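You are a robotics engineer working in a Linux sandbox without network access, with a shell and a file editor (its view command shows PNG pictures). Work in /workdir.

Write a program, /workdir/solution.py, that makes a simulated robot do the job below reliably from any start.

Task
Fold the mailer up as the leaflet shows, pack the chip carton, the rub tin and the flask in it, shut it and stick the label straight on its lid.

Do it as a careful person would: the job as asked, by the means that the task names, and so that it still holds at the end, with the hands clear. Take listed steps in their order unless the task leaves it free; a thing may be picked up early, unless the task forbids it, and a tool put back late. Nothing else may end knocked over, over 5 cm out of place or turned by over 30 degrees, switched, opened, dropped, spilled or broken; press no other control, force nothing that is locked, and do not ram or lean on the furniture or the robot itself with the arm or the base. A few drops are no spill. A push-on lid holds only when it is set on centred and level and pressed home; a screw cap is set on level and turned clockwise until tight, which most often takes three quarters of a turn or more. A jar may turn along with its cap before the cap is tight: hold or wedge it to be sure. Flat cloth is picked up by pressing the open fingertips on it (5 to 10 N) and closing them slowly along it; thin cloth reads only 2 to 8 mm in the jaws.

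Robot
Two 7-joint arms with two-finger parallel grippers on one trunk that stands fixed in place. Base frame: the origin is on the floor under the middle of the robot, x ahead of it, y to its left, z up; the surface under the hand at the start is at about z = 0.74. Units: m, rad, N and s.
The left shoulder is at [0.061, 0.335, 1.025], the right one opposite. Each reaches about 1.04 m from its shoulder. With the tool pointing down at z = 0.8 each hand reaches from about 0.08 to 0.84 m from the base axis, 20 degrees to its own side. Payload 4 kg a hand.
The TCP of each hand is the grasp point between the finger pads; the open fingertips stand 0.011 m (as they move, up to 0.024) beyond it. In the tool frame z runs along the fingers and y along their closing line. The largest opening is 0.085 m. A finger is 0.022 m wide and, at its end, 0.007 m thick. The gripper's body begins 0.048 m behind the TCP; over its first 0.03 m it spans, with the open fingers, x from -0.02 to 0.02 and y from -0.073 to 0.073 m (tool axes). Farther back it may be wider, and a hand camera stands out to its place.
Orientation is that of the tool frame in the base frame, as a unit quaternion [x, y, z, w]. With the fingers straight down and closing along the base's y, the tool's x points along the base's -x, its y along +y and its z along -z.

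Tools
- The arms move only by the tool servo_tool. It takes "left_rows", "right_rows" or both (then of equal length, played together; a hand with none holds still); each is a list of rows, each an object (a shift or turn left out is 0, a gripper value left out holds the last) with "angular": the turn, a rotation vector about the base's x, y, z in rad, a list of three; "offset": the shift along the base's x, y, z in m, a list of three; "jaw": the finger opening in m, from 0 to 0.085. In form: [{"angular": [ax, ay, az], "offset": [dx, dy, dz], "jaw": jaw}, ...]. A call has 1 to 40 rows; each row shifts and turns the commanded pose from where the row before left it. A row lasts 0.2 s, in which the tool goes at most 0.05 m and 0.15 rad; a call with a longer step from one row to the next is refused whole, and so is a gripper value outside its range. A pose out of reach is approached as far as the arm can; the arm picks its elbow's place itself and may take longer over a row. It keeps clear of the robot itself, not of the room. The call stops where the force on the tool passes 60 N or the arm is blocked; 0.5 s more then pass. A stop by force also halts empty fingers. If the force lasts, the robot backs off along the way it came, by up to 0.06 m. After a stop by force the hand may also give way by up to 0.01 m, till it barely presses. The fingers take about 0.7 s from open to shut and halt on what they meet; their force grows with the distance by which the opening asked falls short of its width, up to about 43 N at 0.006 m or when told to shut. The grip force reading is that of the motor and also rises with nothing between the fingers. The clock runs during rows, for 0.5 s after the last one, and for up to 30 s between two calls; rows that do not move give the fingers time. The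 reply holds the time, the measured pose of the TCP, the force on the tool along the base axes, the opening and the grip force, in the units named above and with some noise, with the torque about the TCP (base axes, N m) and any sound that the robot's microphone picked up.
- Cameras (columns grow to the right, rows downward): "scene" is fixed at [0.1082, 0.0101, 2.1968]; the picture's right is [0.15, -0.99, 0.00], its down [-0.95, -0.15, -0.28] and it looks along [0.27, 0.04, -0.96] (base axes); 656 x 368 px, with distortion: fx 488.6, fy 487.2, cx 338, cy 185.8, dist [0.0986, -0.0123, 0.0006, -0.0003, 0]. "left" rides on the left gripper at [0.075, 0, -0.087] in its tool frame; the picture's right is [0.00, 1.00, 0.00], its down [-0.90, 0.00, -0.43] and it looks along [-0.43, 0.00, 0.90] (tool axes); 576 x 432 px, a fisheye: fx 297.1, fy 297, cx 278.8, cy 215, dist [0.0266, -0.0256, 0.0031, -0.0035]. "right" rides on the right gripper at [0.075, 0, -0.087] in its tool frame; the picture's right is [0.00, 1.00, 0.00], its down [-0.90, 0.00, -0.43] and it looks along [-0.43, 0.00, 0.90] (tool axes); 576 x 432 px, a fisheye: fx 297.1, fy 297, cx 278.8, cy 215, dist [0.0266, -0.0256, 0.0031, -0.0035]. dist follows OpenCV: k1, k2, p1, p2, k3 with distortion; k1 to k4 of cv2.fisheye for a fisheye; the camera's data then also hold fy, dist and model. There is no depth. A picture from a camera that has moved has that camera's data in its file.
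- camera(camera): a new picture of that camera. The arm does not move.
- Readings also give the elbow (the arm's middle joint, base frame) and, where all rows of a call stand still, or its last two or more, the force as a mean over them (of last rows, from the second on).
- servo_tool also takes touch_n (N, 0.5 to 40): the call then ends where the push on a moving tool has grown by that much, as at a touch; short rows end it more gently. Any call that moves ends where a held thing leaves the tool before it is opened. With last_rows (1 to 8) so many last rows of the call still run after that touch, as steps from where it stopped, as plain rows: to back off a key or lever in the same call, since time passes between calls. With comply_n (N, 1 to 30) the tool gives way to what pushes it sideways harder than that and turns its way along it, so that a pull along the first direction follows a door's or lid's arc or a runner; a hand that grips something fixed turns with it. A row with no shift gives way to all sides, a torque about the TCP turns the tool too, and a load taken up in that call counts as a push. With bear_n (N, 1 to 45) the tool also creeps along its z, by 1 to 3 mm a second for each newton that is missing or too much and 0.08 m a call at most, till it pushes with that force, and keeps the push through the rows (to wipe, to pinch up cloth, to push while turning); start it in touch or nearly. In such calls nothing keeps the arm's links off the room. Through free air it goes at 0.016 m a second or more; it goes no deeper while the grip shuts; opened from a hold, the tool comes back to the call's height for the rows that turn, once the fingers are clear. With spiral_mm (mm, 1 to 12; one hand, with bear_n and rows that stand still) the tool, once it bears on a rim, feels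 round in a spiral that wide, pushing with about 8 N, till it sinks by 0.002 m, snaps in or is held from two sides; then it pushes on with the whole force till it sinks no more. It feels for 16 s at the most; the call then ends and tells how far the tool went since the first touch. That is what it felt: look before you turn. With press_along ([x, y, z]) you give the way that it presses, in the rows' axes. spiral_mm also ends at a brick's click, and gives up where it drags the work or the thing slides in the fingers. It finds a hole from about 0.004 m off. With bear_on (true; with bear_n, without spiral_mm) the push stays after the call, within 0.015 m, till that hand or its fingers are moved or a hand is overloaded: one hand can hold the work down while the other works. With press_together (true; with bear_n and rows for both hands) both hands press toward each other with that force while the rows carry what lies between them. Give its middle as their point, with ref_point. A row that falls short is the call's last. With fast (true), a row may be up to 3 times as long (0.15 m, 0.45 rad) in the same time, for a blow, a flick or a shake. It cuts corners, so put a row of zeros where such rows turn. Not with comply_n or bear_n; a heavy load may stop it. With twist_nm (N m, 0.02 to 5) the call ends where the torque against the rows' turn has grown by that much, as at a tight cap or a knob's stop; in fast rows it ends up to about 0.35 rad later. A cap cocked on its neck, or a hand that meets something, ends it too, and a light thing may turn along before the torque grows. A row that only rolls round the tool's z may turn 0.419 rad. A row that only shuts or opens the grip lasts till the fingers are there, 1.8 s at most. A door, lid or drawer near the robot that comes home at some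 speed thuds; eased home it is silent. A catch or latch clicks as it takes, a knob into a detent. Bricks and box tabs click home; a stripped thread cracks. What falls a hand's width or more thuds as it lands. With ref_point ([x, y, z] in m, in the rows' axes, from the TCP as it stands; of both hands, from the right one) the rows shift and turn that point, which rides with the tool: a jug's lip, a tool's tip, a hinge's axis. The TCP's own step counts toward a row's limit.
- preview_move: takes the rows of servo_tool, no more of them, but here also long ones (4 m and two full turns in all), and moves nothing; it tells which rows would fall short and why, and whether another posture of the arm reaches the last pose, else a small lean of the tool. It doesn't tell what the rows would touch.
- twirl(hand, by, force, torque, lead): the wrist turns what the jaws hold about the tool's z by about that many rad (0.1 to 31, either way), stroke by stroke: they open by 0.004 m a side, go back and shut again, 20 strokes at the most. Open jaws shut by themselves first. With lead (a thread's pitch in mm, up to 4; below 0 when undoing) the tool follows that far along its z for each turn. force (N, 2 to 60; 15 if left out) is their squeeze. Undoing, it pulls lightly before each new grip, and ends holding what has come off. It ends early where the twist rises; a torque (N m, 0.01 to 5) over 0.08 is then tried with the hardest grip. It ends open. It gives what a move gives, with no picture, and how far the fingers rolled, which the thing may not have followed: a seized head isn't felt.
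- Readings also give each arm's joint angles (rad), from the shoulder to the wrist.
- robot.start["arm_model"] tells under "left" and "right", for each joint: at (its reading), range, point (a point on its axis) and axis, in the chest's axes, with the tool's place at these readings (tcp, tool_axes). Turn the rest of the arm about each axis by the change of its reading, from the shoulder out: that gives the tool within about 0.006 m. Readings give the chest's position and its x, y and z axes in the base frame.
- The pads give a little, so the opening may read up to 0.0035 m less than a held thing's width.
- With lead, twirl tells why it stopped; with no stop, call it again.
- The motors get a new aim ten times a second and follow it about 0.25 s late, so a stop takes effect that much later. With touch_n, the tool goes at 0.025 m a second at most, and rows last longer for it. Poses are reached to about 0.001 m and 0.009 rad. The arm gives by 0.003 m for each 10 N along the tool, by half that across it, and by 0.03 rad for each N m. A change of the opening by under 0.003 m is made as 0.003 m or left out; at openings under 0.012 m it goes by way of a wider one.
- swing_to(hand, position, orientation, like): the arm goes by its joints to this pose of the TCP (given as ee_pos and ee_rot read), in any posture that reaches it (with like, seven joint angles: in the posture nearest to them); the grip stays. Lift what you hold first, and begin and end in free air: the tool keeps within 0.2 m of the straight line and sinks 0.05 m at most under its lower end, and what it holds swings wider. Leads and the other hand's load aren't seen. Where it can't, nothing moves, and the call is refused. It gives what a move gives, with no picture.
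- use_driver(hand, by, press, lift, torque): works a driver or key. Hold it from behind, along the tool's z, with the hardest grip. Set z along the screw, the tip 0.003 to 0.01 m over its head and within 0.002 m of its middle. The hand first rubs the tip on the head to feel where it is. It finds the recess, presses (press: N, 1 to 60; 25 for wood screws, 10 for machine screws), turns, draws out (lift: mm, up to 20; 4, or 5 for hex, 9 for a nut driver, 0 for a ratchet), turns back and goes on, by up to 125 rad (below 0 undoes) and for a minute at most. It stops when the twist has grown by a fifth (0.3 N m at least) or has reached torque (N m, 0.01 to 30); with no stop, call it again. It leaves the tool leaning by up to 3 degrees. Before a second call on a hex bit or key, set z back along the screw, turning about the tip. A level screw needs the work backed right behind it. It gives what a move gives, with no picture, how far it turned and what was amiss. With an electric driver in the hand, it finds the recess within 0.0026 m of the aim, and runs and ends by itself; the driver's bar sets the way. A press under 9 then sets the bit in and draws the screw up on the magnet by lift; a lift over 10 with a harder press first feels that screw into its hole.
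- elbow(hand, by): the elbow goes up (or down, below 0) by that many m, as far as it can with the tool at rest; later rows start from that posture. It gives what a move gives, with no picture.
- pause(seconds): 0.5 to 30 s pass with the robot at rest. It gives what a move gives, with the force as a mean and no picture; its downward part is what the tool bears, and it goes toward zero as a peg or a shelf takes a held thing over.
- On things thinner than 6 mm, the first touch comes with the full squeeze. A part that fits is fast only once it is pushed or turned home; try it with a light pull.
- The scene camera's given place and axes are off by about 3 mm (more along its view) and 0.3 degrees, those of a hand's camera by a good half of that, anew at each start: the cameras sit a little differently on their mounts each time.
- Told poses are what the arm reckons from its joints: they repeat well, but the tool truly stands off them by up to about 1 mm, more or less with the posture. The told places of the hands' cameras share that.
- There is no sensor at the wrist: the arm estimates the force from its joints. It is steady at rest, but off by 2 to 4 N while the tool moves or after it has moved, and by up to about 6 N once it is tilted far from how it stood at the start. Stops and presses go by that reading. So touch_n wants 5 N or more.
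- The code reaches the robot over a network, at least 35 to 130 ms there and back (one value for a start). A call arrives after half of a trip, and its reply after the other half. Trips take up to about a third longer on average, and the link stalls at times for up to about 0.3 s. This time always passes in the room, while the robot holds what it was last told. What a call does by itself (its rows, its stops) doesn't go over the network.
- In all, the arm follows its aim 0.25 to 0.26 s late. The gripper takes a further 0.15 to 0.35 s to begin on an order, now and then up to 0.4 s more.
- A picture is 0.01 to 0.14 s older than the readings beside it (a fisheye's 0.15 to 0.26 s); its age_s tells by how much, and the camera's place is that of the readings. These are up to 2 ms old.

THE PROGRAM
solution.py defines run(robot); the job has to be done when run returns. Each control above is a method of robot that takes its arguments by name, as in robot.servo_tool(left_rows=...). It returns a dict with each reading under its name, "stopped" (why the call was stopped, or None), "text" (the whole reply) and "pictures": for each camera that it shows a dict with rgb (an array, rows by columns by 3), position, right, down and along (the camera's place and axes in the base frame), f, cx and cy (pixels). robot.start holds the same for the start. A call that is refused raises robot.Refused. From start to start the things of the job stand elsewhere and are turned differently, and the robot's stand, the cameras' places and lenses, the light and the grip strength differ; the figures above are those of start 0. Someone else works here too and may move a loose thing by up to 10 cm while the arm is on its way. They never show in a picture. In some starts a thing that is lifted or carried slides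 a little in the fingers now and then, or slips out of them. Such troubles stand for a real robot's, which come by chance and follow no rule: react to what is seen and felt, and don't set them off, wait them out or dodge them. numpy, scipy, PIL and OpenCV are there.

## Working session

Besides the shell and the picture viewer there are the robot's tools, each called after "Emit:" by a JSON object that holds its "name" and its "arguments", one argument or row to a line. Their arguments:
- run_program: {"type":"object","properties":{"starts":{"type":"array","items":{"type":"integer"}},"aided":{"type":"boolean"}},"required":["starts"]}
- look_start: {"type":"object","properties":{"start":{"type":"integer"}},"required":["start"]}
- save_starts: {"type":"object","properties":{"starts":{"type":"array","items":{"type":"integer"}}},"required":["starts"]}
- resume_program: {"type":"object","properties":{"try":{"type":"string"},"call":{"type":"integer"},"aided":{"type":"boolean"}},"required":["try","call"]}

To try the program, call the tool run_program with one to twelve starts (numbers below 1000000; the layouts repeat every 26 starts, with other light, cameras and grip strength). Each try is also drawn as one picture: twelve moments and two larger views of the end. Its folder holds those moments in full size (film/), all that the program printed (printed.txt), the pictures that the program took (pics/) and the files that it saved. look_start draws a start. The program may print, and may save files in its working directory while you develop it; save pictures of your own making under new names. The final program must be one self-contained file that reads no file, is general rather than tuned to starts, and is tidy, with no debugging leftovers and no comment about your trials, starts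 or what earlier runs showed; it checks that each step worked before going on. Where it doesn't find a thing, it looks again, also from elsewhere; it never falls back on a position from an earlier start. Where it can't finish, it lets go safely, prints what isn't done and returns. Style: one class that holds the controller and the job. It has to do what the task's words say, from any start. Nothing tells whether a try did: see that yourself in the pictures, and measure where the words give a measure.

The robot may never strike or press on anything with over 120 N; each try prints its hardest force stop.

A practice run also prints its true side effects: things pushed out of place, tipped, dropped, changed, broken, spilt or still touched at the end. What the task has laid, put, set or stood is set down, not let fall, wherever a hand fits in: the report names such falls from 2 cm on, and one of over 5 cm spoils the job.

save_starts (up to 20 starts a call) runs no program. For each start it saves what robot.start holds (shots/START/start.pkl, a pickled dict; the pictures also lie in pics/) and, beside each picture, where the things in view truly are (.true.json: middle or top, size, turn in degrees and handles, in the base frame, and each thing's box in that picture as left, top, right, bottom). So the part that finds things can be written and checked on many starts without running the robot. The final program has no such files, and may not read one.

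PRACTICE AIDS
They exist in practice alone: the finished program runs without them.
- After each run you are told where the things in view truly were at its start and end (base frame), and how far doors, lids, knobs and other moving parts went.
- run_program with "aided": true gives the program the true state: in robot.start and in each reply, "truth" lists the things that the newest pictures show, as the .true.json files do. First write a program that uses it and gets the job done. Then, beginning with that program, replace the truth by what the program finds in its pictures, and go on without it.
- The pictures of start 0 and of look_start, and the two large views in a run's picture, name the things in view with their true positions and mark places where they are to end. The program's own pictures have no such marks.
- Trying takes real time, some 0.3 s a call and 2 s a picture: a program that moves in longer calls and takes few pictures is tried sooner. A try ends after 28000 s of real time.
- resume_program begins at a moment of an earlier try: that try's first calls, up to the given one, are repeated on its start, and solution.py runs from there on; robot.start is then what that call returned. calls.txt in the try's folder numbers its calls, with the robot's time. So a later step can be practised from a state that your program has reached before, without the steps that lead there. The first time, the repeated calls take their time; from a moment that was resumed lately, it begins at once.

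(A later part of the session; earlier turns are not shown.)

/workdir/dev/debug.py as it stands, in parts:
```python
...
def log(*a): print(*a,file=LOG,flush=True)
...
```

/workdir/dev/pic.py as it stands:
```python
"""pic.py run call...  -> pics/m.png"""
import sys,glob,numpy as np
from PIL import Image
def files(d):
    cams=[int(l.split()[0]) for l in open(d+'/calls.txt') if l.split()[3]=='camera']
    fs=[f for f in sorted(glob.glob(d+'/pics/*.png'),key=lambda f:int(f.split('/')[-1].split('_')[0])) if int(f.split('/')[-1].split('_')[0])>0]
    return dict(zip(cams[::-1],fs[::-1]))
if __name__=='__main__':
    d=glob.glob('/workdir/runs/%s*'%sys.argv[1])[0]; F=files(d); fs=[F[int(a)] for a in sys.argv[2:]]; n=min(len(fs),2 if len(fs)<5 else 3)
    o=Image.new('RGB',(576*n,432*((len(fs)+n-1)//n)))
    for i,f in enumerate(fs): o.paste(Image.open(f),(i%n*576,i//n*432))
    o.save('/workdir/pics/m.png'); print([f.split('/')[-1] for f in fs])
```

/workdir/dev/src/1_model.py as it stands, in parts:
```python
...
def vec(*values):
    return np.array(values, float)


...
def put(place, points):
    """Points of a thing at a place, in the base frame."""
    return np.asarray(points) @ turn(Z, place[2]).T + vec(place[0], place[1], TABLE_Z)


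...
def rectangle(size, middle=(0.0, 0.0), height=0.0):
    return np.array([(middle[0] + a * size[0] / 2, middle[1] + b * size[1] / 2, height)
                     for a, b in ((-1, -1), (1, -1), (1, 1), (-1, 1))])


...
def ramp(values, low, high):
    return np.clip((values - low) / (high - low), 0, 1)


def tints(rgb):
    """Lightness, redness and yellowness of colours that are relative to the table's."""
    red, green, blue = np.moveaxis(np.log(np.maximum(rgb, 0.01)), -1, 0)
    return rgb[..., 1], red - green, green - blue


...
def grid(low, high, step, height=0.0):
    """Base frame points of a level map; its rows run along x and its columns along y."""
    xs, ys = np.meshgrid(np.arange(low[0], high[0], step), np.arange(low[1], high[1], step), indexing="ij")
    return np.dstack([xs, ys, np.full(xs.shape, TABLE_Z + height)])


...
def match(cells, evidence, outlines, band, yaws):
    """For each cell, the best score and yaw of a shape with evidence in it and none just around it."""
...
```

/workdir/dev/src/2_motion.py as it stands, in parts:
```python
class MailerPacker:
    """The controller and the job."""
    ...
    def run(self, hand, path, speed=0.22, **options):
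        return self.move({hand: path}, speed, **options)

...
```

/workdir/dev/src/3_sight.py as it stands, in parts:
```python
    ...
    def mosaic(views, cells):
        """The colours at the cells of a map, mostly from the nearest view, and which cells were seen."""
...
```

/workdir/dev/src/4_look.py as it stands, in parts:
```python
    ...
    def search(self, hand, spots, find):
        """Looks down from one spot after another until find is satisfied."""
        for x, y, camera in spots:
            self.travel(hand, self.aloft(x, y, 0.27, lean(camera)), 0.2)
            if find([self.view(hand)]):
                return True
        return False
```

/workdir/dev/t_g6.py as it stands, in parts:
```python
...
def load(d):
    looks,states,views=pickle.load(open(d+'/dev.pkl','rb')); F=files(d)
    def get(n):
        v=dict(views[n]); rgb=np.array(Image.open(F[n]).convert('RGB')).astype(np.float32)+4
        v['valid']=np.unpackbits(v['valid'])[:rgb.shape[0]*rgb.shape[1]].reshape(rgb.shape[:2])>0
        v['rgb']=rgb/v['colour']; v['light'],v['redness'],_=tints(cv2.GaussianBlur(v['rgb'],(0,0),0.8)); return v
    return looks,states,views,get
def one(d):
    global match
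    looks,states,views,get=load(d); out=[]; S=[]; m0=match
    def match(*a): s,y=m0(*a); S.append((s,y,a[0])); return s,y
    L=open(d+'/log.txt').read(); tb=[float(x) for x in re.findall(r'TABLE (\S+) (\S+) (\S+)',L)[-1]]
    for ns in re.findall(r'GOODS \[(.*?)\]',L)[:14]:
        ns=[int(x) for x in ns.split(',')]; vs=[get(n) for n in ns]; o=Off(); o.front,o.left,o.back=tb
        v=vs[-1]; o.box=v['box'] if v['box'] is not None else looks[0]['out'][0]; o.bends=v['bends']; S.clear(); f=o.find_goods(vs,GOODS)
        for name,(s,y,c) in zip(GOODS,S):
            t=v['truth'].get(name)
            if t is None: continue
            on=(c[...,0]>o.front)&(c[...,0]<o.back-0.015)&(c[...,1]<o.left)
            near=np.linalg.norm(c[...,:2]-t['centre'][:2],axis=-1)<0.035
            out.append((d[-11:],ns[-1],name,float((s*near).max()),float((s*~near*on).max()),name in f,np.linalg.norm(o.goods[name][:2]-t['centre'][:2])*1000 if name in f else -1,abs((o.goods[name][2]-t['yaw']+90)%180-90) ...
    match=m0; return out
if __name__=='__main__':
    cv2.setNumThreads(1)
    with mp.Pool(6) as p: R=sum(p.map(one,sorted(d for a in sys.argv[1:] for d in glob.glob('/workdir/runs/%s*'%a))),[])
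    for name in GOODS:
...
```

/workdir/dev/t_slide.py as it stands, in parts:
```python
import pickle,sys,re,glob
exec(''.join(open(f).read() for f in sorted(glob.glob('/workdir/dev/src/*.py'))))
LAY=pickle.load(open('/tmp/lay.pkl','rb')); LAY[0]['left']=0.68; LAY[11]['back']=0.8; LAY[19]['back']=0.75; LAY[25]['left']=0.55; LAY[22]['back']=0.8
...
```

```bash
cd /workdir/dev; cat off.py | head -40; sed -n 1,42p src/3_sight.py; sed -n 160,280p src/2_motion.py
```

```text
"""offline harness for the perception"""
import pickle,json,glob,sys,time
from PIL import Image
exec(open('/workdir/dev/src/1_model.py').read())
np.set_printoptions(precision=3,suppress=True,linewidth=200)
exec('class Sight:\n'+open('/workdir/dev/src/3_sight.py').read())
class Off(Sight):
    def __init__(s):
        s.mounts={h:np.zeros(6) for h in SIDES}; s.mount_information=np.diag(1/np.tile([0.002]*3+[0.0035]*3,2)**2)
        s.table_colour={h:np.full(3,190.) for h in SIDES}; s.bends=dict.fromkeys(HINGES,0.0); s.goods={}; s.box=s.label=None; s.robot=s
    def pause(s,t): pass
    def camera(s,camera): return {'pictures':{camera:s.pic}}
    def arm(s,h):
        R=Rotation.from_quat(s.now[h+'_ee_rot']).as_matrix(); j=s.now[h+'_opening']; c,r=hull((np.array(s.now[h+'_ee_pos'])+R[:,2]*tip_length(j),R,j))
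        fore=np.linspace(np.array(s.now[h+'_ee_pos'])-0.31*R[:,2],s.now[h+'_elbow'],6)
        return np.vstack([c,fore]),np.r_[r,[0.055]*6]
    def see(s,h,pic,now): s.pic,s.now=pic,now; return s.view(h)
def err(p,t,per=360): return '(%.1f,%.1f,%.1f)'%(*((p[:2]-t['centre'][:2])*1000),(p[2]-t['yaw']+per/2)%per-per/2)

    # Seeing

    def view(self, hand):
        """A picture from a hand's camera, its colours relative to the table's and the robot masked out."""
        self.pause(0.5)
        picture = self.robot.camera(camera=hand)["pictures"][hand]
        view = {key: np.array(picture[key]) for key in ("f", "fy", "cx", "cy", "dist", "position")}
        view.update(hand=hand, axes=np.column_stack([picture["right"], picture["down"], picture["along"]]))
        view = remount(view, self.mounts[hand])
        rgb = picture["rgb"].astype(np.float32) + 4
        rows, columns = np.indices(rgb.shape[:2])
        across, down = (columns - view["cx"]) / view["f"], (rows - view["cy"]) / view["f"]
        valid = down < 0.05
        if self.now[hand + "_opening"] > 0.07:
            valid = (down < 0.11) | ((abs(across) < 3.2 * self.now[hand + "_opening"]) & (down < 0.53))
        valid = (valid & (np.hypot(across, down) < 0.96)).astype(np.uint8)
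        for centre, radius in zip(*self.arm(HANDS[-SIDES[hand]])):
            ray = centre - view["position"]
            if unit(ray) @ view["axes"][:, 2] > 0.2:
                size = 1.3 * view["f"] * radius / np.linalg.norm(ray)
                cv2.circle(valid, project(view, centre).astype(int).tolist(), int(size) + 2, 0, -1)
        view["valid"] = valid > 0
        pixels = project(view, grid((0.4, -0.5), (0.72, 0.5), 0.012)).reshape(-1, 2)
        colours = sample(rgb, pixels)[sample(valid, pixels) > 0.99]
        colours = colours[colours[:, 0] < 1.3 * colours[:, 1]]
        if len(colours) > 150:
            self.table_colour[hand] = np.median(colours[colours[:, 1] > 0.6 * np.percentile(colours[:, 1], 80)], 0)
        view["rgb"] = rgb / self.table_colour[hand]
        view["light"], view["redness"], _ = tints(cv2.GaussianBlur(view["rgb"], (0, 0), 0.8))
        return view

    @staticmethod
    def mosaic(views, cells):
        """The colours at the cells of a map, mostly from the nearest view, and which cells were seen."""
        colours, weights = 0, 0
        for view in views:
            pixels = project(view, cells)
            weight = (sample(view["valid"], pixels) > 0.99) / np.linalg.norm(cells - view["position"], axis=-1) ** 10
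            colours, weights = colours + weight[..., None] * sample(view["rgb"], pixels), weights + weight
        return (colours + 1e-9) / (weights[..., None] + 1e-9), weights > 0

        self.note(self.robot.swing_to(hand=hand, position=position.tolist(), like=angles.tolist(),
                                      orientation=Rotation.from_matrix(axes).as_quat().tolist()))
        self.aim[hand] = self.measured(hand) if self.now["stopped"] else (position, axes)

    def obstacles(self, hand):
        """Balls round all that a hand has to keep clear of."""
        groups = [self.arm(HANDS[-SIDES[hand]])]
        if self.box is not None:
            groups.append((np.vstack(folded(FILLINGS, self.box, self.bends)), 0.005))
        if self.label is not None:
            top = filling(FEEDER_OUTLINE, 0.02)
            groups.append((put(self.label, np.vstack([top + z * Z for z in (0.03, FEEDER_HEIGHT - 0.012)])), 0.015))
        if self.back is not None:
            wall = [(self.back + 0.04 + 0.2 * z, y, TABLE_Z + z)
                    for y in np.arange(-0.45, 0.7, 0.04) for z in np.arange(0, 0.3, 0.04)]
            groups.append((np.array(wall), 0.035))
        return (local(self.frame, np.vstack([centres for centres, _ in groups])),
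                np.concatenate([np.broadcast_to(radii, len(centres)) for centres, radii in groups]))

    @staticmethod
    def crowding(path, obstacles):
        """How close a hand on a path comes to the obstacles; zero if it stays well clear."""
        total, last = 0, path[0][0]
        for tip, axes, jaw in path:
            for point in np.linspace(last, tip, int(np.linalg.norm(tip - last) / 0.03) + 2)[1:]:
                centres, radii = hull((point, axes, jaw))
                gap = (cdist(centres, obstacles[0]) - radii[:, None] - obstacles[1]).min()
                total += 0.1 * max(0, 1 - gap / 0.02) ** 2
            last = tip
        return total

    def routes(self, hand, start, goal, top):
        """Ways up, across and down, with the wrist rolling either way, and how long each is."""
        across = np.cross(start[1][:, 2], goal[1][:, 2]) + 1e-9
        tilt = np.degrees(np.arctan2(np.linalg.norm(across), start[1][:, 2] @ goal[1][:, 2]))
        left_over = (turn(unit(across), tilt) @ start[1]).T @ goal[1]
        short = np.degrees(np.arctan2(left_over[1, 0], left_over[0, 0]))
        higher = [] if self.task[hand] in GOODS else [z for z in (0.14, 0.2, 0.28) if z > top + 0.02]
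        for height in [top] + higher:
            first, last = (np.r_[pose[0][:2], max(pose[0][2], height)] for pose in (start, goal))
            detours = [0 * Y] + [turn(Z, -self.frame[2]) @ d for d in (-0.09 * X, -0.1 * SIDES[hand] * Y)]
            for detour in detours:
                length = np.linalg.norm(last - first) + 2 * np.linalg.norm(detour)
                for roll in (short, short - np.copysign(360, short)):
                    steps = int(max(np.hypot(roll, tilt) / 16, length / 0.088)) + 1
                    path = [(first + t * (last - first) + sin(180 * t) * detour,
                             turn(unit(across), t * tilt) @ start[1] @ turn(Z, t * roll), goal[2] if t else start[2])
                            for t in np.linspace(0, 1, steps + 1)]
                    yield [start] + path + [goal], 0.1 * (length + 2 * height) + abs(roll) / 20000

    def best_route(self, hand, start, goal, top, then, angles=None):
        """The clearest and easiest route, and its strain together with the path that is to follow."""
        obstacles = self.obstacles(hand)
        ranked = sorted(((length + self.crowding(path, obstacles), path)
                         for path, length in self.routes(hand, start, goal, top)), key=lambda entry: entry[0])
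        least, best = np.inf, None
        for cost, path in ranked[:8]:
            if cost >= least or cost > ranked[0][0] + 0.3:
                break
            strain = self.strain(hand, path + then, angles)
            if cost + strain < least:
                least, best = cost + strain, (path[1:], strain)
        return best

    def plan(self, hand, goal, top, then):
        """The least strain on the way to a pose and along the path to follow, and any swing that it takes."""
        then = list(then)[::2]
        least, choice = self.best_route(hand, self.here(hand), goal, top, then)[1], None
        if least > 0.05 and self.task[hand] is None:
            spot = local(self.frame, vec(0.42, -0.36 * SIDES[hand], TABLE_Z + 0.3))
            bar = least - 0.04
            for swivel in (25, 40, 10, 55, -5):
                for roll in (0, 60, -60):
                    rest = spot, turn(Z, roll) @ tool(-Z, goal[1][:, 0] + 0.001 * X), self.jaw[hand]
                    angles = posture(hand, *self.to_base(rest), swivel)
                    if bar > 0.005 and (abs(angles) < JOINT_LIMITS - 0.1).all():
                        trial = self.best_route(hand, rest, goal, top, then, angles)[1]
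                        if trial < bar:
                            least, bar, choice = trial, trial - 0.01, (rest, angles)
        return least, choice

    def travel(self, hand, goal, top=0.1, then=()):
        """Goes to a pose through free air, in a posture that also suits the path to follow."""
        tip, axes, jaw = self.here(hand)
        if np.linalg.norm(tip - goal[0]) < 0.001 and abs(axes - goal[1]).max() < 0.01 and jaw == goal[2]:
            return
        swing = self.plan(hand, goal, top, then)[1]
        if swing:
            self.rise(hand, swing[0][0])
            self.swing(hand, *swing)
        path = self.best_route(hand, self.here(hand), goal, top, list(then)[::2])[0]
        self.run(hand, path, 0.12 if self.task[hand] else 0.22)
        if np.linalg.norm(self.measured(hand)[0] - self.aim[hand][0]) > 0.003:
            self.sync(hand)

    def rise(self, hand, spot):
        """Goes up toward a spot as far as the arm's present posture allows."""
        tip, axes, jaw = self.here(hand)
        goals = [(point, rolled, jaw) for point in (spot, np.r_[tip[:2], spot[2]])
                 for rolled in (tool(-Z, axes[:, 0] + 0.001 * X), axes)]
        routes = [self.best_route(hand, (tip, axes, jaw), goal, 0.14, []) for goal in goals]
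        self.run(hand, min(routes, key=lambda route: max(route[1], 0.05))[0])

    def bear(self, hand, wanted, zero):
        """Steps the aim until the force on the tool is the wanted one."""
        for _ in range(2):
            lack = wanted - (self.force(hand) - zero)
            if abs(lack).max() < 2.5:
                break
            self.shift(hand, -np.clip(lack * [0.0005, 0.0006, 0.00055], -0.012, 0.012), 0.06)

    def let_go(self, hand):
        """Ends whatever a hand presses or holds, and draws it back."""
        task, self.task[hand] = self.task[hand], None
        if task == "press":
            _, axes, jaw = self.here(hand)
            self.run(hand, [(self.tip(hand) + rise * Z, axes, jaw) for rise in (0.002, 0.05)])
            self.sync(hand)
        elif task is not None:
            self.grip(hand, min(OPEN, self.now[hand + "_opening"] + (0.014 if task in GOODS else 0.027)))
            self.shift(hand, -0.06 * self.here(hand)[1][:, 2])
```

```bash
cd /workdir/dev; cat t_g6.py | head -30; cat > t_map.py <<'E'
"""t_map.py run... : top view of the survey with the table lines"""
import pickle,sys,glob,re
from PIL import Image
exec(''.join(open(f).read() for f in sorted(glob.glob('/workdir/dev/src/*.py'))))
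from pic import files
def load(d,ns):
    looks,states,views=pickle.load(open(d+'/dev.pkl','rb')); F=files(d); out=[]
    for n in ns:
        v=dict(views[n]); rgb=np.array(Image.open(F[n]).convert('RGB')).astype(np.float32)+4
        v['valid']=np.unpackbits(v['valid'])[:432*576].reshape(432,576)>0; v['rgb']=rgb/v['colour']
        v['light'],v['redness'],_=tints(cv2.GaussianBlur(v['rgb'],(0,0),0.8)); out.append(v)
    return out
def survey(d):
    t=open(d+'/log.txt').read(); ns=eval(re.search(r'find_blank (\[.*?\])',t).group(1)); return load(d,ns),[float(x) for x in re.search(r'TABLE (\S+) (\S+) (\S+)',t).groups()]
if __name__=='__main__':
    tiles=[]
    for r in sys.argv[1:]:
        d=glob.glob('/workdir/runs/%s*'%r)[0]; V,(f,l,b)=survey(d)
        cells=grid((f+0.25,-0.6),(f+0.72,0.6),0.002); im=np.ascontiguousarray((np.clip(MailerPacker.mosaic(V,cells)[0]*150,0,255)).astype(np.uint8))
        im[int((b-f-0.25)/0.002),::4]=(0,0,255); im=np.ascontiguousarray(im[::-1,::-1]); cv2.putText(im,'%d f%.3f b%.3f'%(int(d.split('start')[1])%26,f,b),(5,225),0,0.5,(0,0,0),1); tiles.append(im[:235])
    while len(tiles)%3: tiles.append(tiles[0]*0)
    Image.fromarray(np.vstack([np.hstack(tiles[i:i+3]) for i in range(0,len(tiles),3)])).save('/workdir/pics/m.png')
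E
python t_map.py 068_start45 068_start28 068_start32 068_start34 068_start35 068_start36 068_start37 068_start40 068_start41 068_start43 068_start44 068_start52 067_start55 067_start38 067_start47
```

```text
"""scores of the goods finder on recorded views: t_g6.py runprefix..."""
exec(open('/workdir/dev/off.py').read()); sys.path.insert(0,'/workdir/dev'); from pic import files
import re,multiprocessing as mp
def load(d):
    looks,states,views=pickle.load(open(d+'/dev.pkl','rb')); F=files(d)
    def get(n):
        v=dict(views[n]); rgb=np.array(Image.open(F[n]).convert('RGB')).astype(np.float32)+4
        v['valid']=np.unpackbits(v['valid'])[:rgb.shape[0]*rgb.shape[1]].reshape(rgb.shape[:2])>0
        v['rgb']=rgb/v['colour']; v['light'],v['redness'],_=tints(cv2.GaussianBlur(v['rgb'],(0,0),0.8)); return v
    return looks,states,views,get
def one(d):
    global match
    looks,states,views,get=load(d); out=[]; S=[]; m0=match
    def match(*a): s,y=m0(*a); S.append((s,y,a[0])); return s,y
    L=open(d+'/log.txt').read(); tb=[float(x) for x in re.findall(r'TABLE (\S+) (\S+) (\S+)',L)[-1]]
    for ns in re.findall(r'GOODS \[(.*?)\]',L)[:14]:
        ns=[int(x) for x in ns.split(',')]; vs=[get(n) for n in ns]; o=Off(); o.front,o.left,o.back=tb
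        v=vs[-1]; o.box=v['box'] if v['box'] is not None else looks[0]['out'][0]; o.bends=v['bends']; S.clear(); f=o.find_goods(vs,GOODS)
        for name,(s,y,c) in zip(GOODS,S):
            t=v['truth'].get(name)
            if t is None: continue
            on=(c[...,0]>o.front)&(c[...,0]<o.back-0.015)&(c[...,1]<o.left)
            near=np.linalg.norm(c[...,:2]-t['centre'][:2],axis=-1)<0.035
            out.append((d[-11:],ns[-1],name,float((s*near).max()),float((s*~near*on).max()),name in f,np.linalg.norm(o.goods[name][:2]-t['centre'][:2])*1000 if name in f else -1,abs((o.goods[name][2]-t['yaw']+90)%180-90) if name in f else -1))
    match=m0; return out
if __name__=='__main__':
    cv2.setNumThreads(1)
    with mp.Pool(6) as p: R=sum(p.map(one,sorted(d for a in sys.argv[1:] for d in glob.glob('/workdir/runs/%s*'%a))),[])
    for name in GOODS:
        r=[x for x in R if x[2]==name]; f=[x for x in r if x[5]]
```

View /workdir/pics/m.png

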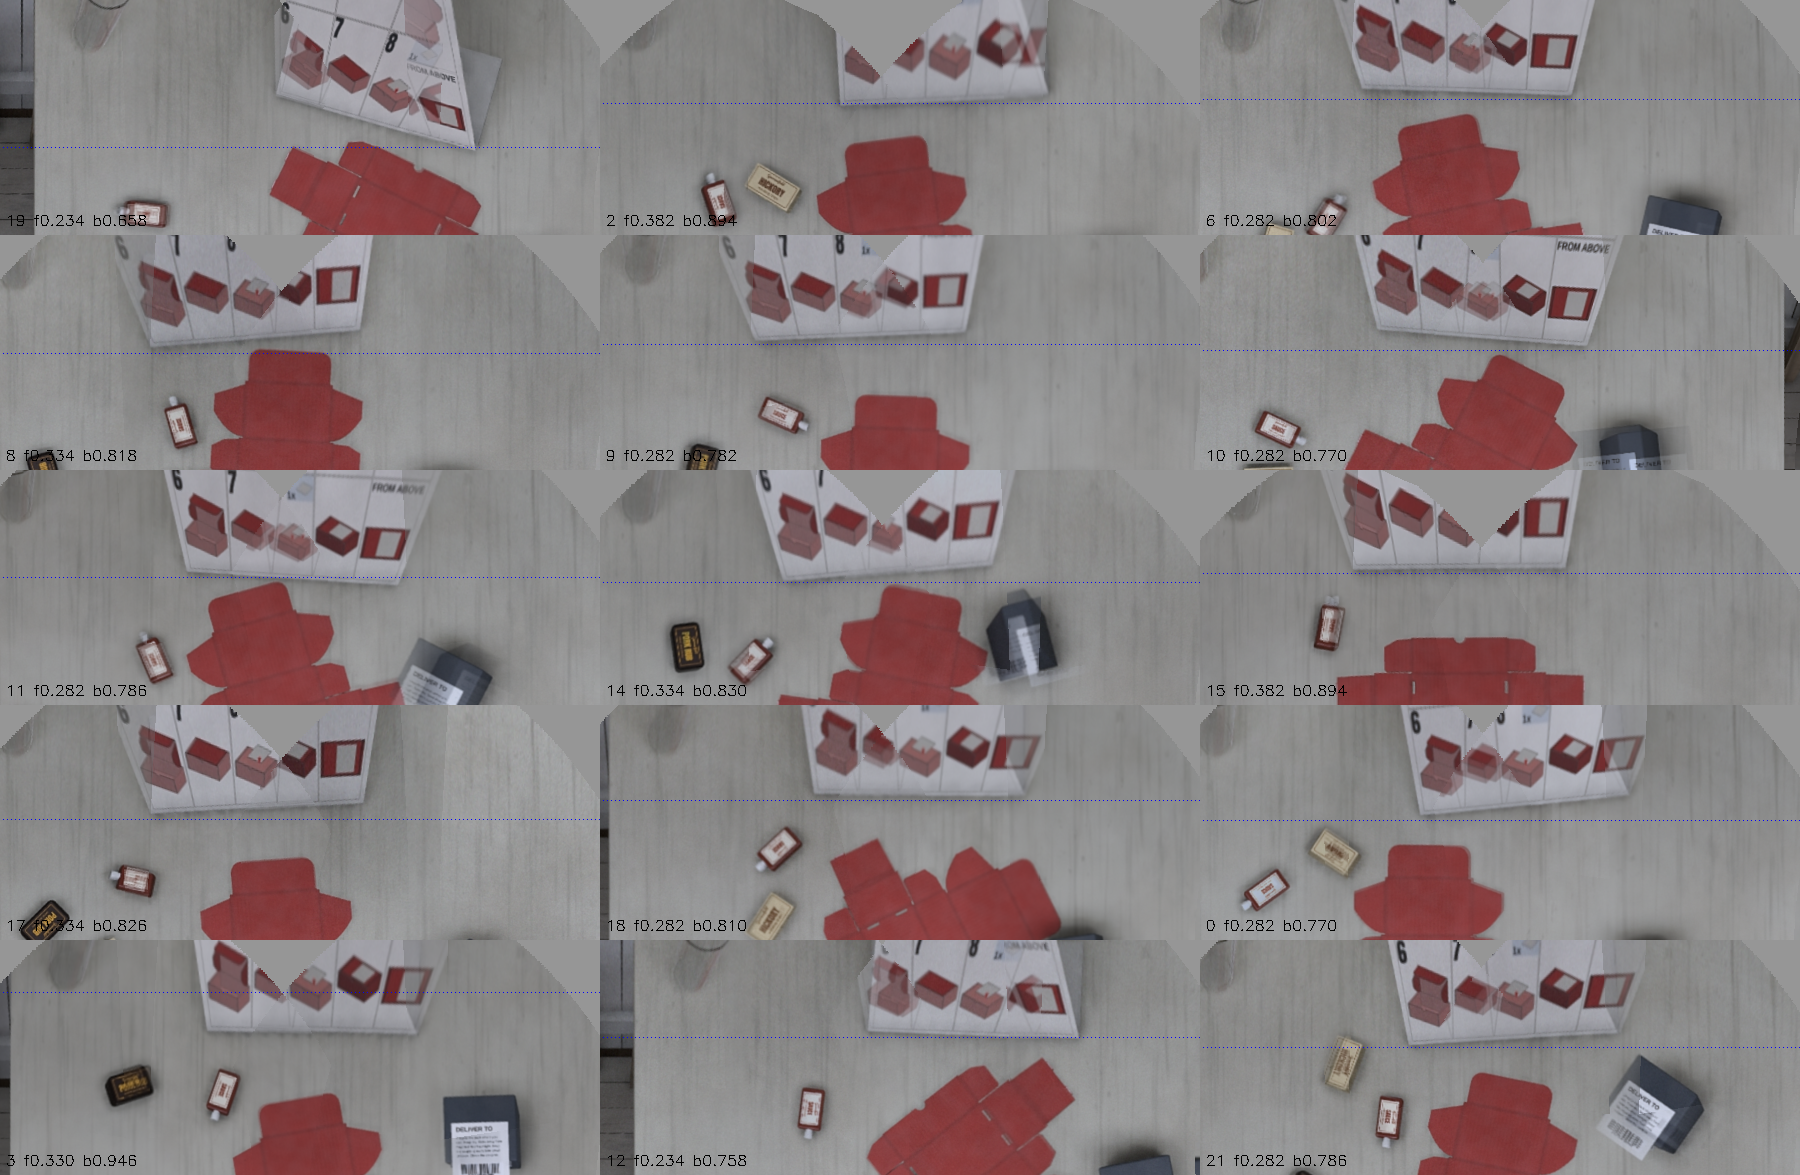

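```bash
cd /workdir/dev; sed -n 240,291p src/1_model.py; grep -n "self\.back" src/*.py dry.py debug.py | cut -c1-170; sed -n 1,26p src/2_motion.py; cat dryall.sh; cat dry.py | head -70
```

```text
def ramp(values, low, high):
    return np.clip((values - low) / (high - low), 0, 1)


def tints(rgb):
    """Lightness, redness and yellowness of colours that are relative to the table's."""
    red, green, blue = np.moveaxis(np.log(np.maximum(rgb, 0.01)), -1, 0)
    return rgb[..., 1], red - green, green - blue


def sample(image, pixels):
    flat = pixels.reshape(-1, 2).astype(np.float32)
    padded = np.resize(flat, (len(flat) // 512 + 1, 512, 2))
    values = cv2.remap(image.astype(np.float32), padded, None, cv2.INTER_LINEAR)
    return values.reshape(-1, *image.shape[2:])[:len(flat)].reshape(pixels.shape[:-1] + image.shape[2:])


def grid(low, high, step, height=0.0):
    """Base frame points of a level map; its rows run along x and its columns along y."""
    xs, ys = np.meshgrid(np.arange(low[0], high[0], step), np.arange(low[1], high[1], step), indexing="ij")
    return np.dstack([xs, ys, np.full(xs.shape, TABLE_Z + height)])


def paint(cells, outlines):
    """Which cells of a map lie within any of the outlines."""
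    step = cells[1, 0, 0] - cells[0, 0, 0]
    mask = np.zeros(cells.shape[:2], np.uint8)
    for outline in outlines:
        corners = (outline[:, :2] - cells[0, 0, :2])[:, ::-1] / step
        cv2.fillPoly(mask, [np.round(corners * 16).astype(np.int32)], 1, shift=4)
    return mask > 0


def distance(cells, mask):
    """How far each cell of a map is from the masked ones."""
    return cv2.distanceTransform((~mask).astype(np.uint8), cv2.DIST_L2, 5) * (cells[1, 0, 0] - cells[0, 0, 0])


def match(cells, evidence, outlines, band, yaws):
    """For each cell, the best score and yaw of a shape with evidence in it and none just around it."""
    step = cells[1, 0, 0] - cells[0, 0, 0]
    size = step * np.ceil((max(np.linalg.norm(outline, axis=1).max() for outline in outlines) + band) / step)
    stencil = grid((-size, -size), (size + step / 2, size + step / 2), step)
    scores = []
    for yaw in yaws:
        inside = paint(stencil, [put((0, 0, yaw), outline) for outline in outlines])
        around = (distance(stencil, inside) <= band) & ~inside
        kernel = inside / inside.sum() - 0.6 * around / around.sum()
        scores.append(cv2.filter2D(evidence.astype(np.float32), -1, kernel, borderType=cv2.BORDER_CONSTANT))
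    return np.max(scores, 0), np.asarray(yaws)[np.argmax(scores, 0)]
src/2_motion.py:17:        self.front = self.left = self.back = None
src/2_motion.py:172:        if self.back is not None:
src/2_motion.py:173:            wall = [(self.back + 0.04 + 0.2 * z, y, TABLE_Z + z)
src/3_sight.py:181:        self.back = cells[-1 if lines is None else lines[:, 0, 1::2].min(), 0, 0]
src/3_sight.py:187:        cells = grid((self.front - 0.05, -0.1), (self.back + 0.03, self.left + 0.05), 0.0025, GOODS_HEIGHT - 0.004)
src/3_sight.py:200:        on_table = (cells[..., 0] > self.front) & (cells[..., 0] < self.back - 0.015) & (cells[..., 1] < self.left)
src/3_sight.py:227:        cells = grid((self.front - 0.08, -0.7), (self.back + 0.03, 0.05), 0.003, FEEDER_HEIGHT)
src/5_table.py:10:        return vec(min(max(0.45, self.front + 0.07), self.back - 0.32), max(least, self.feeder_edge() + room), SQUARE)
src/5_table.py:13:        return grid((self.front - 0.3, -0.75), (self.back + 0.25, self.left + 0.2), 0.005)
src/5_table.py:21:        fixed = cells[..., 0] > self.back
src/5_table.py:31:        vias += [vec(self.back - x, y) for x in (0.25, 0.285, 0.32) for y in np.arange(-0.15, 0.26, 0.04)]
src/5_table.py:182:        off_table = (x < self.front) | (x > self.back - 0.03) | (y > self.left)
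debug.py:79:        super().find_table(views); log('  TABLE %.3f %.3f %.3f'%(self.front,self.left,self.back))


class MailerPacker:
    """The controller and the job."""

    def __init__(self, robot):
        self.robot = robot
        self.now = robot.start
        self.sounds = ""
        self.frame = np.zeros(3)
        self.aim = {hand: self.measured(hand) for hand in SIDES}
        self.jaw = {hand: self.now[hand + "_opening"] for hand in SIDES}
        self.task = dict.fromkeys(SIDES)  # what each hand presses or holds
        self.mounts = {hand: np.zeros(6) for hand in SIDES}
        self.mount_information = np.diag(np.tile([0.002] * 3 + [0.0035] * 3, 2) ** -2.0)
        self.table_colour = {hand: np.full(3, 190.0) for hand in SIDES}
        self.front = self.left = self.back = None
        self.box = self.label = None
        self.goods = {}
        self.packed = []
        self.skew = None  # how the label is held
        self.laid = False
        self.bends = dict.fromkeys(HINGES, 0.0)
        self.loose = set()  # hinges whose bend has to be measured

    # The arms' state, in the working frame unless the base frame is named
export OMP_NUM_THREADS=1; cd /workdir
(timeout 560 python dev/dry.py $1 $2 $(seq 0 12) > /tmp/d1.txt 2>&1 & timeout 560 python dev/dry.py $1 $2 $(seq 13 25) > /tmp/d2.txt 2>&1; wait); cat /tmp/d1.txt /tmp/d2.txt | uniq | cut -c1-260
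"""kinematic stand-in: python dry.py first last starts..."""
import sys,os,pickle,time
src=open('/workdir/solution.py').read(); os.makedirs('/tmp/dry%d'%os.getpid(),exist_ok=True); os.chdir('/tmp/dry%d'%os.getpid()); exec(compile(src,'solution.py','exec'))
LAY=pickle.load(open('/tmp/lay.pkl','rb')); LAY[0]['left']=0.68; LAY[11]['back']=0.8; LAY[19]['back']=0.75; LAY[25]['left']=0.55; LAY[22]['back']=0.8
class R:
    class Refused(Exception): pass
    def __init__(s,n): s.start=pickle.load(open(f'/workdir/shots/{n}/start.pkl','rb')); s.now=dict(s.start); s.notes=[]; s.swings=0
    def where(s): return '<'.join([f.function for f in inspect.stack(0)[2:12] if f.function not in SKIP|{'travel'}][:2])
    def servo_tool(s,**k):
        n=dict(s.now); n['stopped']=None; n['text']='heard: click'
        for h in SIDES:
            rows=k.get(h+'_rows') or []; p=np.array(n[h+'_ee_pos']); Rm=Rotation.from_quat(n[h+'_ee_rot']); q=np.array(n[h+'_joint angles']); over=np.zeros(7); short=0
            assert len(rows)<=40
            for r in rows:
                assert np.linalg.norm(r.get('offset',0))<=0.05 and 0<=r.get('jaw',0)<=0.085; json.dumps(r)
                p=p+r.get('offset',0); Rm=Rotation.from_rotvec(r.get('angular',[0,0,0]))*Rm; n[h+'_opening']=r.get('jaw',n[h+'_opening'])
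                for _ in range(6):
                    p1,R1,J,P=s.c.kinematics(h,q); e=np.r_[p-p1,rotvec(Rm.as_matrix()@R1.T)]
                    if abs(e).max()<0.003: break
                    d=J.T@np.linalg.solve(J@J.T+1e-4*np.eye(6),e); q=q+d/max(1,abs(d).max()/0.25)
                over=np.maximum(over,abs(q)-JOINT_LIMITS); short=max(short,abs(e).max()); n[h+'_elbow']=P[3]
            if rows:
                n[h+'_joint angles']=q; n[h+'_ee_pos']=p; n[h+'_ee_rot']=Rm.as_quat(); m=len(rows)
                if over.max()>0 or short>0.004: s.notes.append('%s %s j%d+%.2f'%(s.where(),h[0],over.argmax()+1,over.max())+(' SHORT' if short>0.004 else ''))
                for g,(_,w) in GOODS.items():
                    if abs(n[h+'_opening']-(w-0.008))<1e-6 and len(rows)==1 and 'offset' not in rows[0]: n[h+'_opening']=w-0.002; s.w=w
                    if s.c.task[h]==g: n[h+'_opening']=w-0.002
                if k.get('touch_n')==6: n['stopped']='as much as was asked'
        n['time']+=0.2*m+0.7; s.now=n; return n
    def swing_to(s,hand,position,orientation,like):
        n=dict(s.now); n[hand+'_ee_pos']=position; n[hand+'_ee_rot']=orientation; n[hand+'_joint angles']=like; n['stopped']=None; n['time']+=5; s.now=n; s.swings+=1; return n
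    def pause(s,seconds): s.now['time']+=seconds; return s.now
import json
class Dry(Dev):
    def view(s,h): return {}
    def find_table(s,v): s.front,s.left,s.back=(s.L[k] for k in('front','left','back'))
    def find_blank(s,v): s.box=s.L['mailer']
    def find_label(s,v): s.label=s.L['label']; return True
    def find_goods(s,v,names):
        for n in names:
            if n not in s.packed: s.goods.setdefault(n,s.L[n])
        return list(names)
    def fit_mailer(s,v,place,known,loose,calibrate=False): return place,known,1.0,0
    def label_on_lid(s,*a,**k): s.travel("left", (vec(-0.07, 0.005, 0.15), lean(X, -25), OPEN), 0.14); return vec(0.025,0.003,0),True
    def best_route(s,hand,start,goal,top,then,angles=None):
        out=super().best_route(hand,start,goal,top,then,angles); s.route=(s.crowding(out[0][:-1],s.obstacles(hand))); return out
    def travel(s,hand,*a,**k):
        super().travel(hand,*a,**k)
        if s.route>0.25: s.robot.r.notes.append('%s crowd %.1f'%(s.robot.r.where(),s.route))
for n in map(int,sys.argv[3:] or range(26)):
    r=R(n); c=Dry(r); r.c=c; c.L=LAY[n]; t=time.time(); c.go(int(sys.argv[1]),int(sys.argv[2]))
    w=[s[0] for s in c.states]
    print(n,'%.0fs cpu%.0f'%(r.now['time'],time.time()-t),'slides',sum('slide' in x for x in w),'aside',sum('aside' in x for x in w),'skew',c.skew,'swings',r.swings,'; '.join(dict.fromkeys(r.notes)),flush=True)
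txt=open('log.txt').read()
if 'CRASH' in txt: print(txt[txt.index('CRASH'):][:1500])
os.system('cp log.txt /tmp/log.txt')
```

```bash
cd /workdir/dev; cat > t_leaf.py <<'E'
from t_map import *
import os
def find(V,f):
    cells=grid((f+0.35,-0.55),(f+0.72,0.45),0.004)
    colours,seen=MailerPacker.mosaic(V,cells); light,redness,yellowness=tints(colours)
    paper=seen*np.maximum(ramp(yellowness,-0.02,-0.07)*ramp(light,0.6,0.8),ramp(light,1.1,1.25))
    paper=cv2.morphologyEx(paper,cv2.MORPH_CLOSE,np.ones((3,3)))
    scores,yaws=match(cells,paper,[rectangle((0.08,0.42),(0.04,0))],0.016,range(-25,26))
    best=np.unravel_index(scores.argmax(),scores.shape)
    return cells,colours,paper,vec(*cells[best][:2],yaws[best]),scores[best]
tiles=[]
for d in sorted(glob.glob('/workdir/runs/06[5678]*')):
    try: V,(f,l,b)=survey(d)
    except Exception as e: continue
    cells,colours,paper,p,s=find(V,f)
    im=np.ascontiguousarray(np.clip(colours*130+paper[...,None]*[0,50,0],0,255).astype(np.uint8))
    e=(put(p,np.array([[0,-0.21,0],[0,0.21,0]]))[:,:2]-cells[0,0,:2])[:,::-1]/0.004
    cv2.line(im,*[tuple(int(round(x)) for x in q) for q in e],(0,0,255),1); im=np.ascontiguousarray(im[::-1,::-1])[:92]
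    cv2.putText(im,'%d %.2f %.3f %d'%(int(d.split('start')[1])%26,s,p[0],p[2]),(3,88),0,0.4,(0,0,0),1); tiles.append(im)
while len(tiles)%4: tiles.append(tiles[0]*0)
o=np.vstack([np.hstack(tiles[i:i+4]) for i in range(0,len(tiles),4)]); Image.fromarray(cv2.resize(o,None,fx=1.5,fy=1.5)).save('/workdir/pics/m.png')
E
python t_leaf.py
```

```text
(no output)
```

View /workdir/pics/m.png

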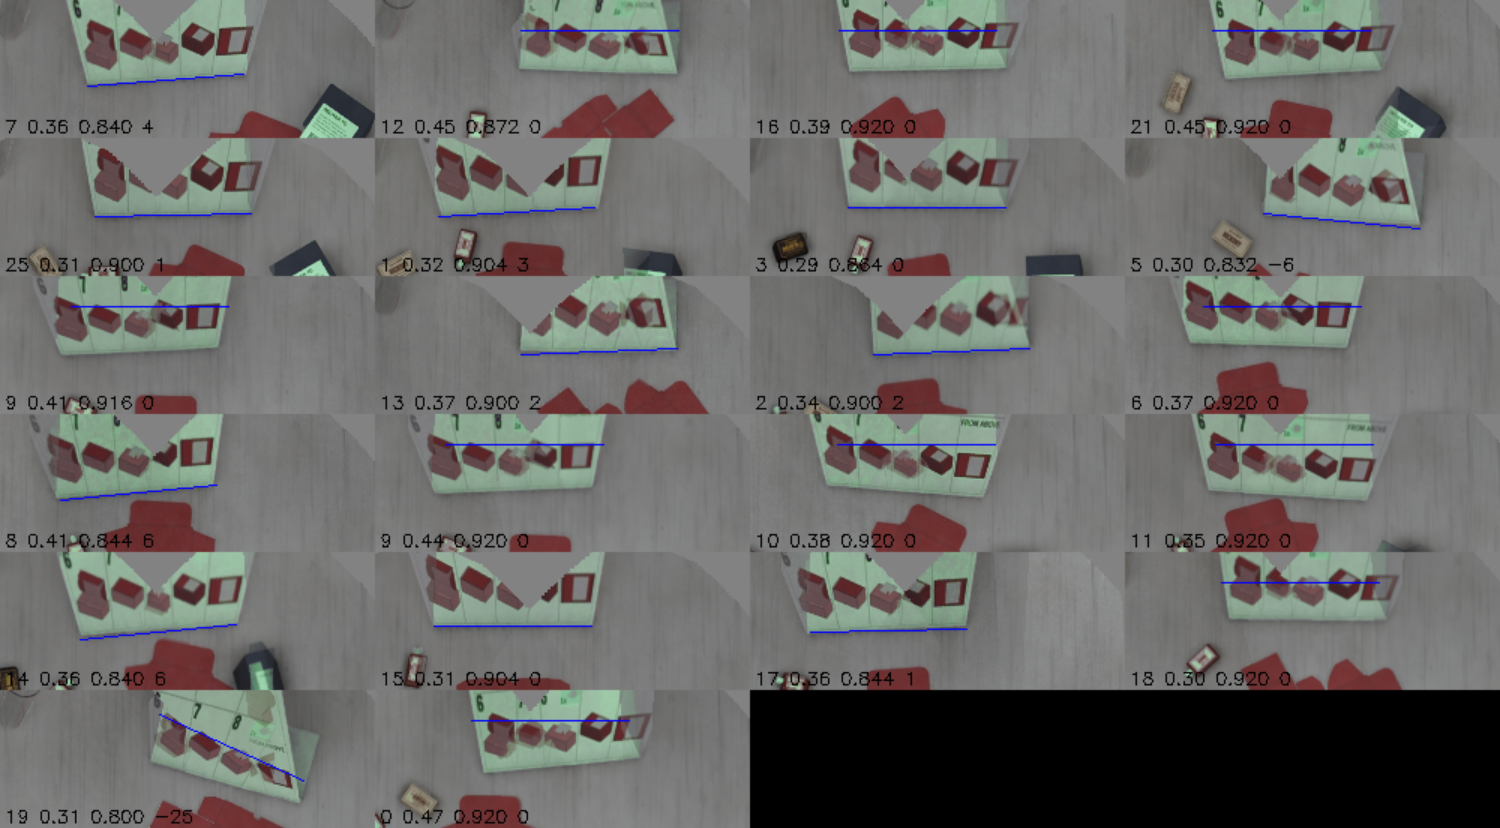

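```bash
cd /workdir/dev; python - <<'E'
s=open('t_leaf.py').read()
a=s.index("    paper=cv2.morph"); b=s.index("    best=")
s=s[:a]+"""    paper=np.maximum.accumulate(cv2.erode(paper,np.ones((2,2)))*(cells[...,0]>f+0.4),0)
    scores,yaws=match(cells,cv2.Sobel(paper,cv2.CV_64F,0,1),[rectangle((0.008,0.42))],0.008,range(-25,26))
"""+s[b:]
open('t_leaf.py','w').write(s)
E
python t_leaf.py
```

```text
(no output)
```

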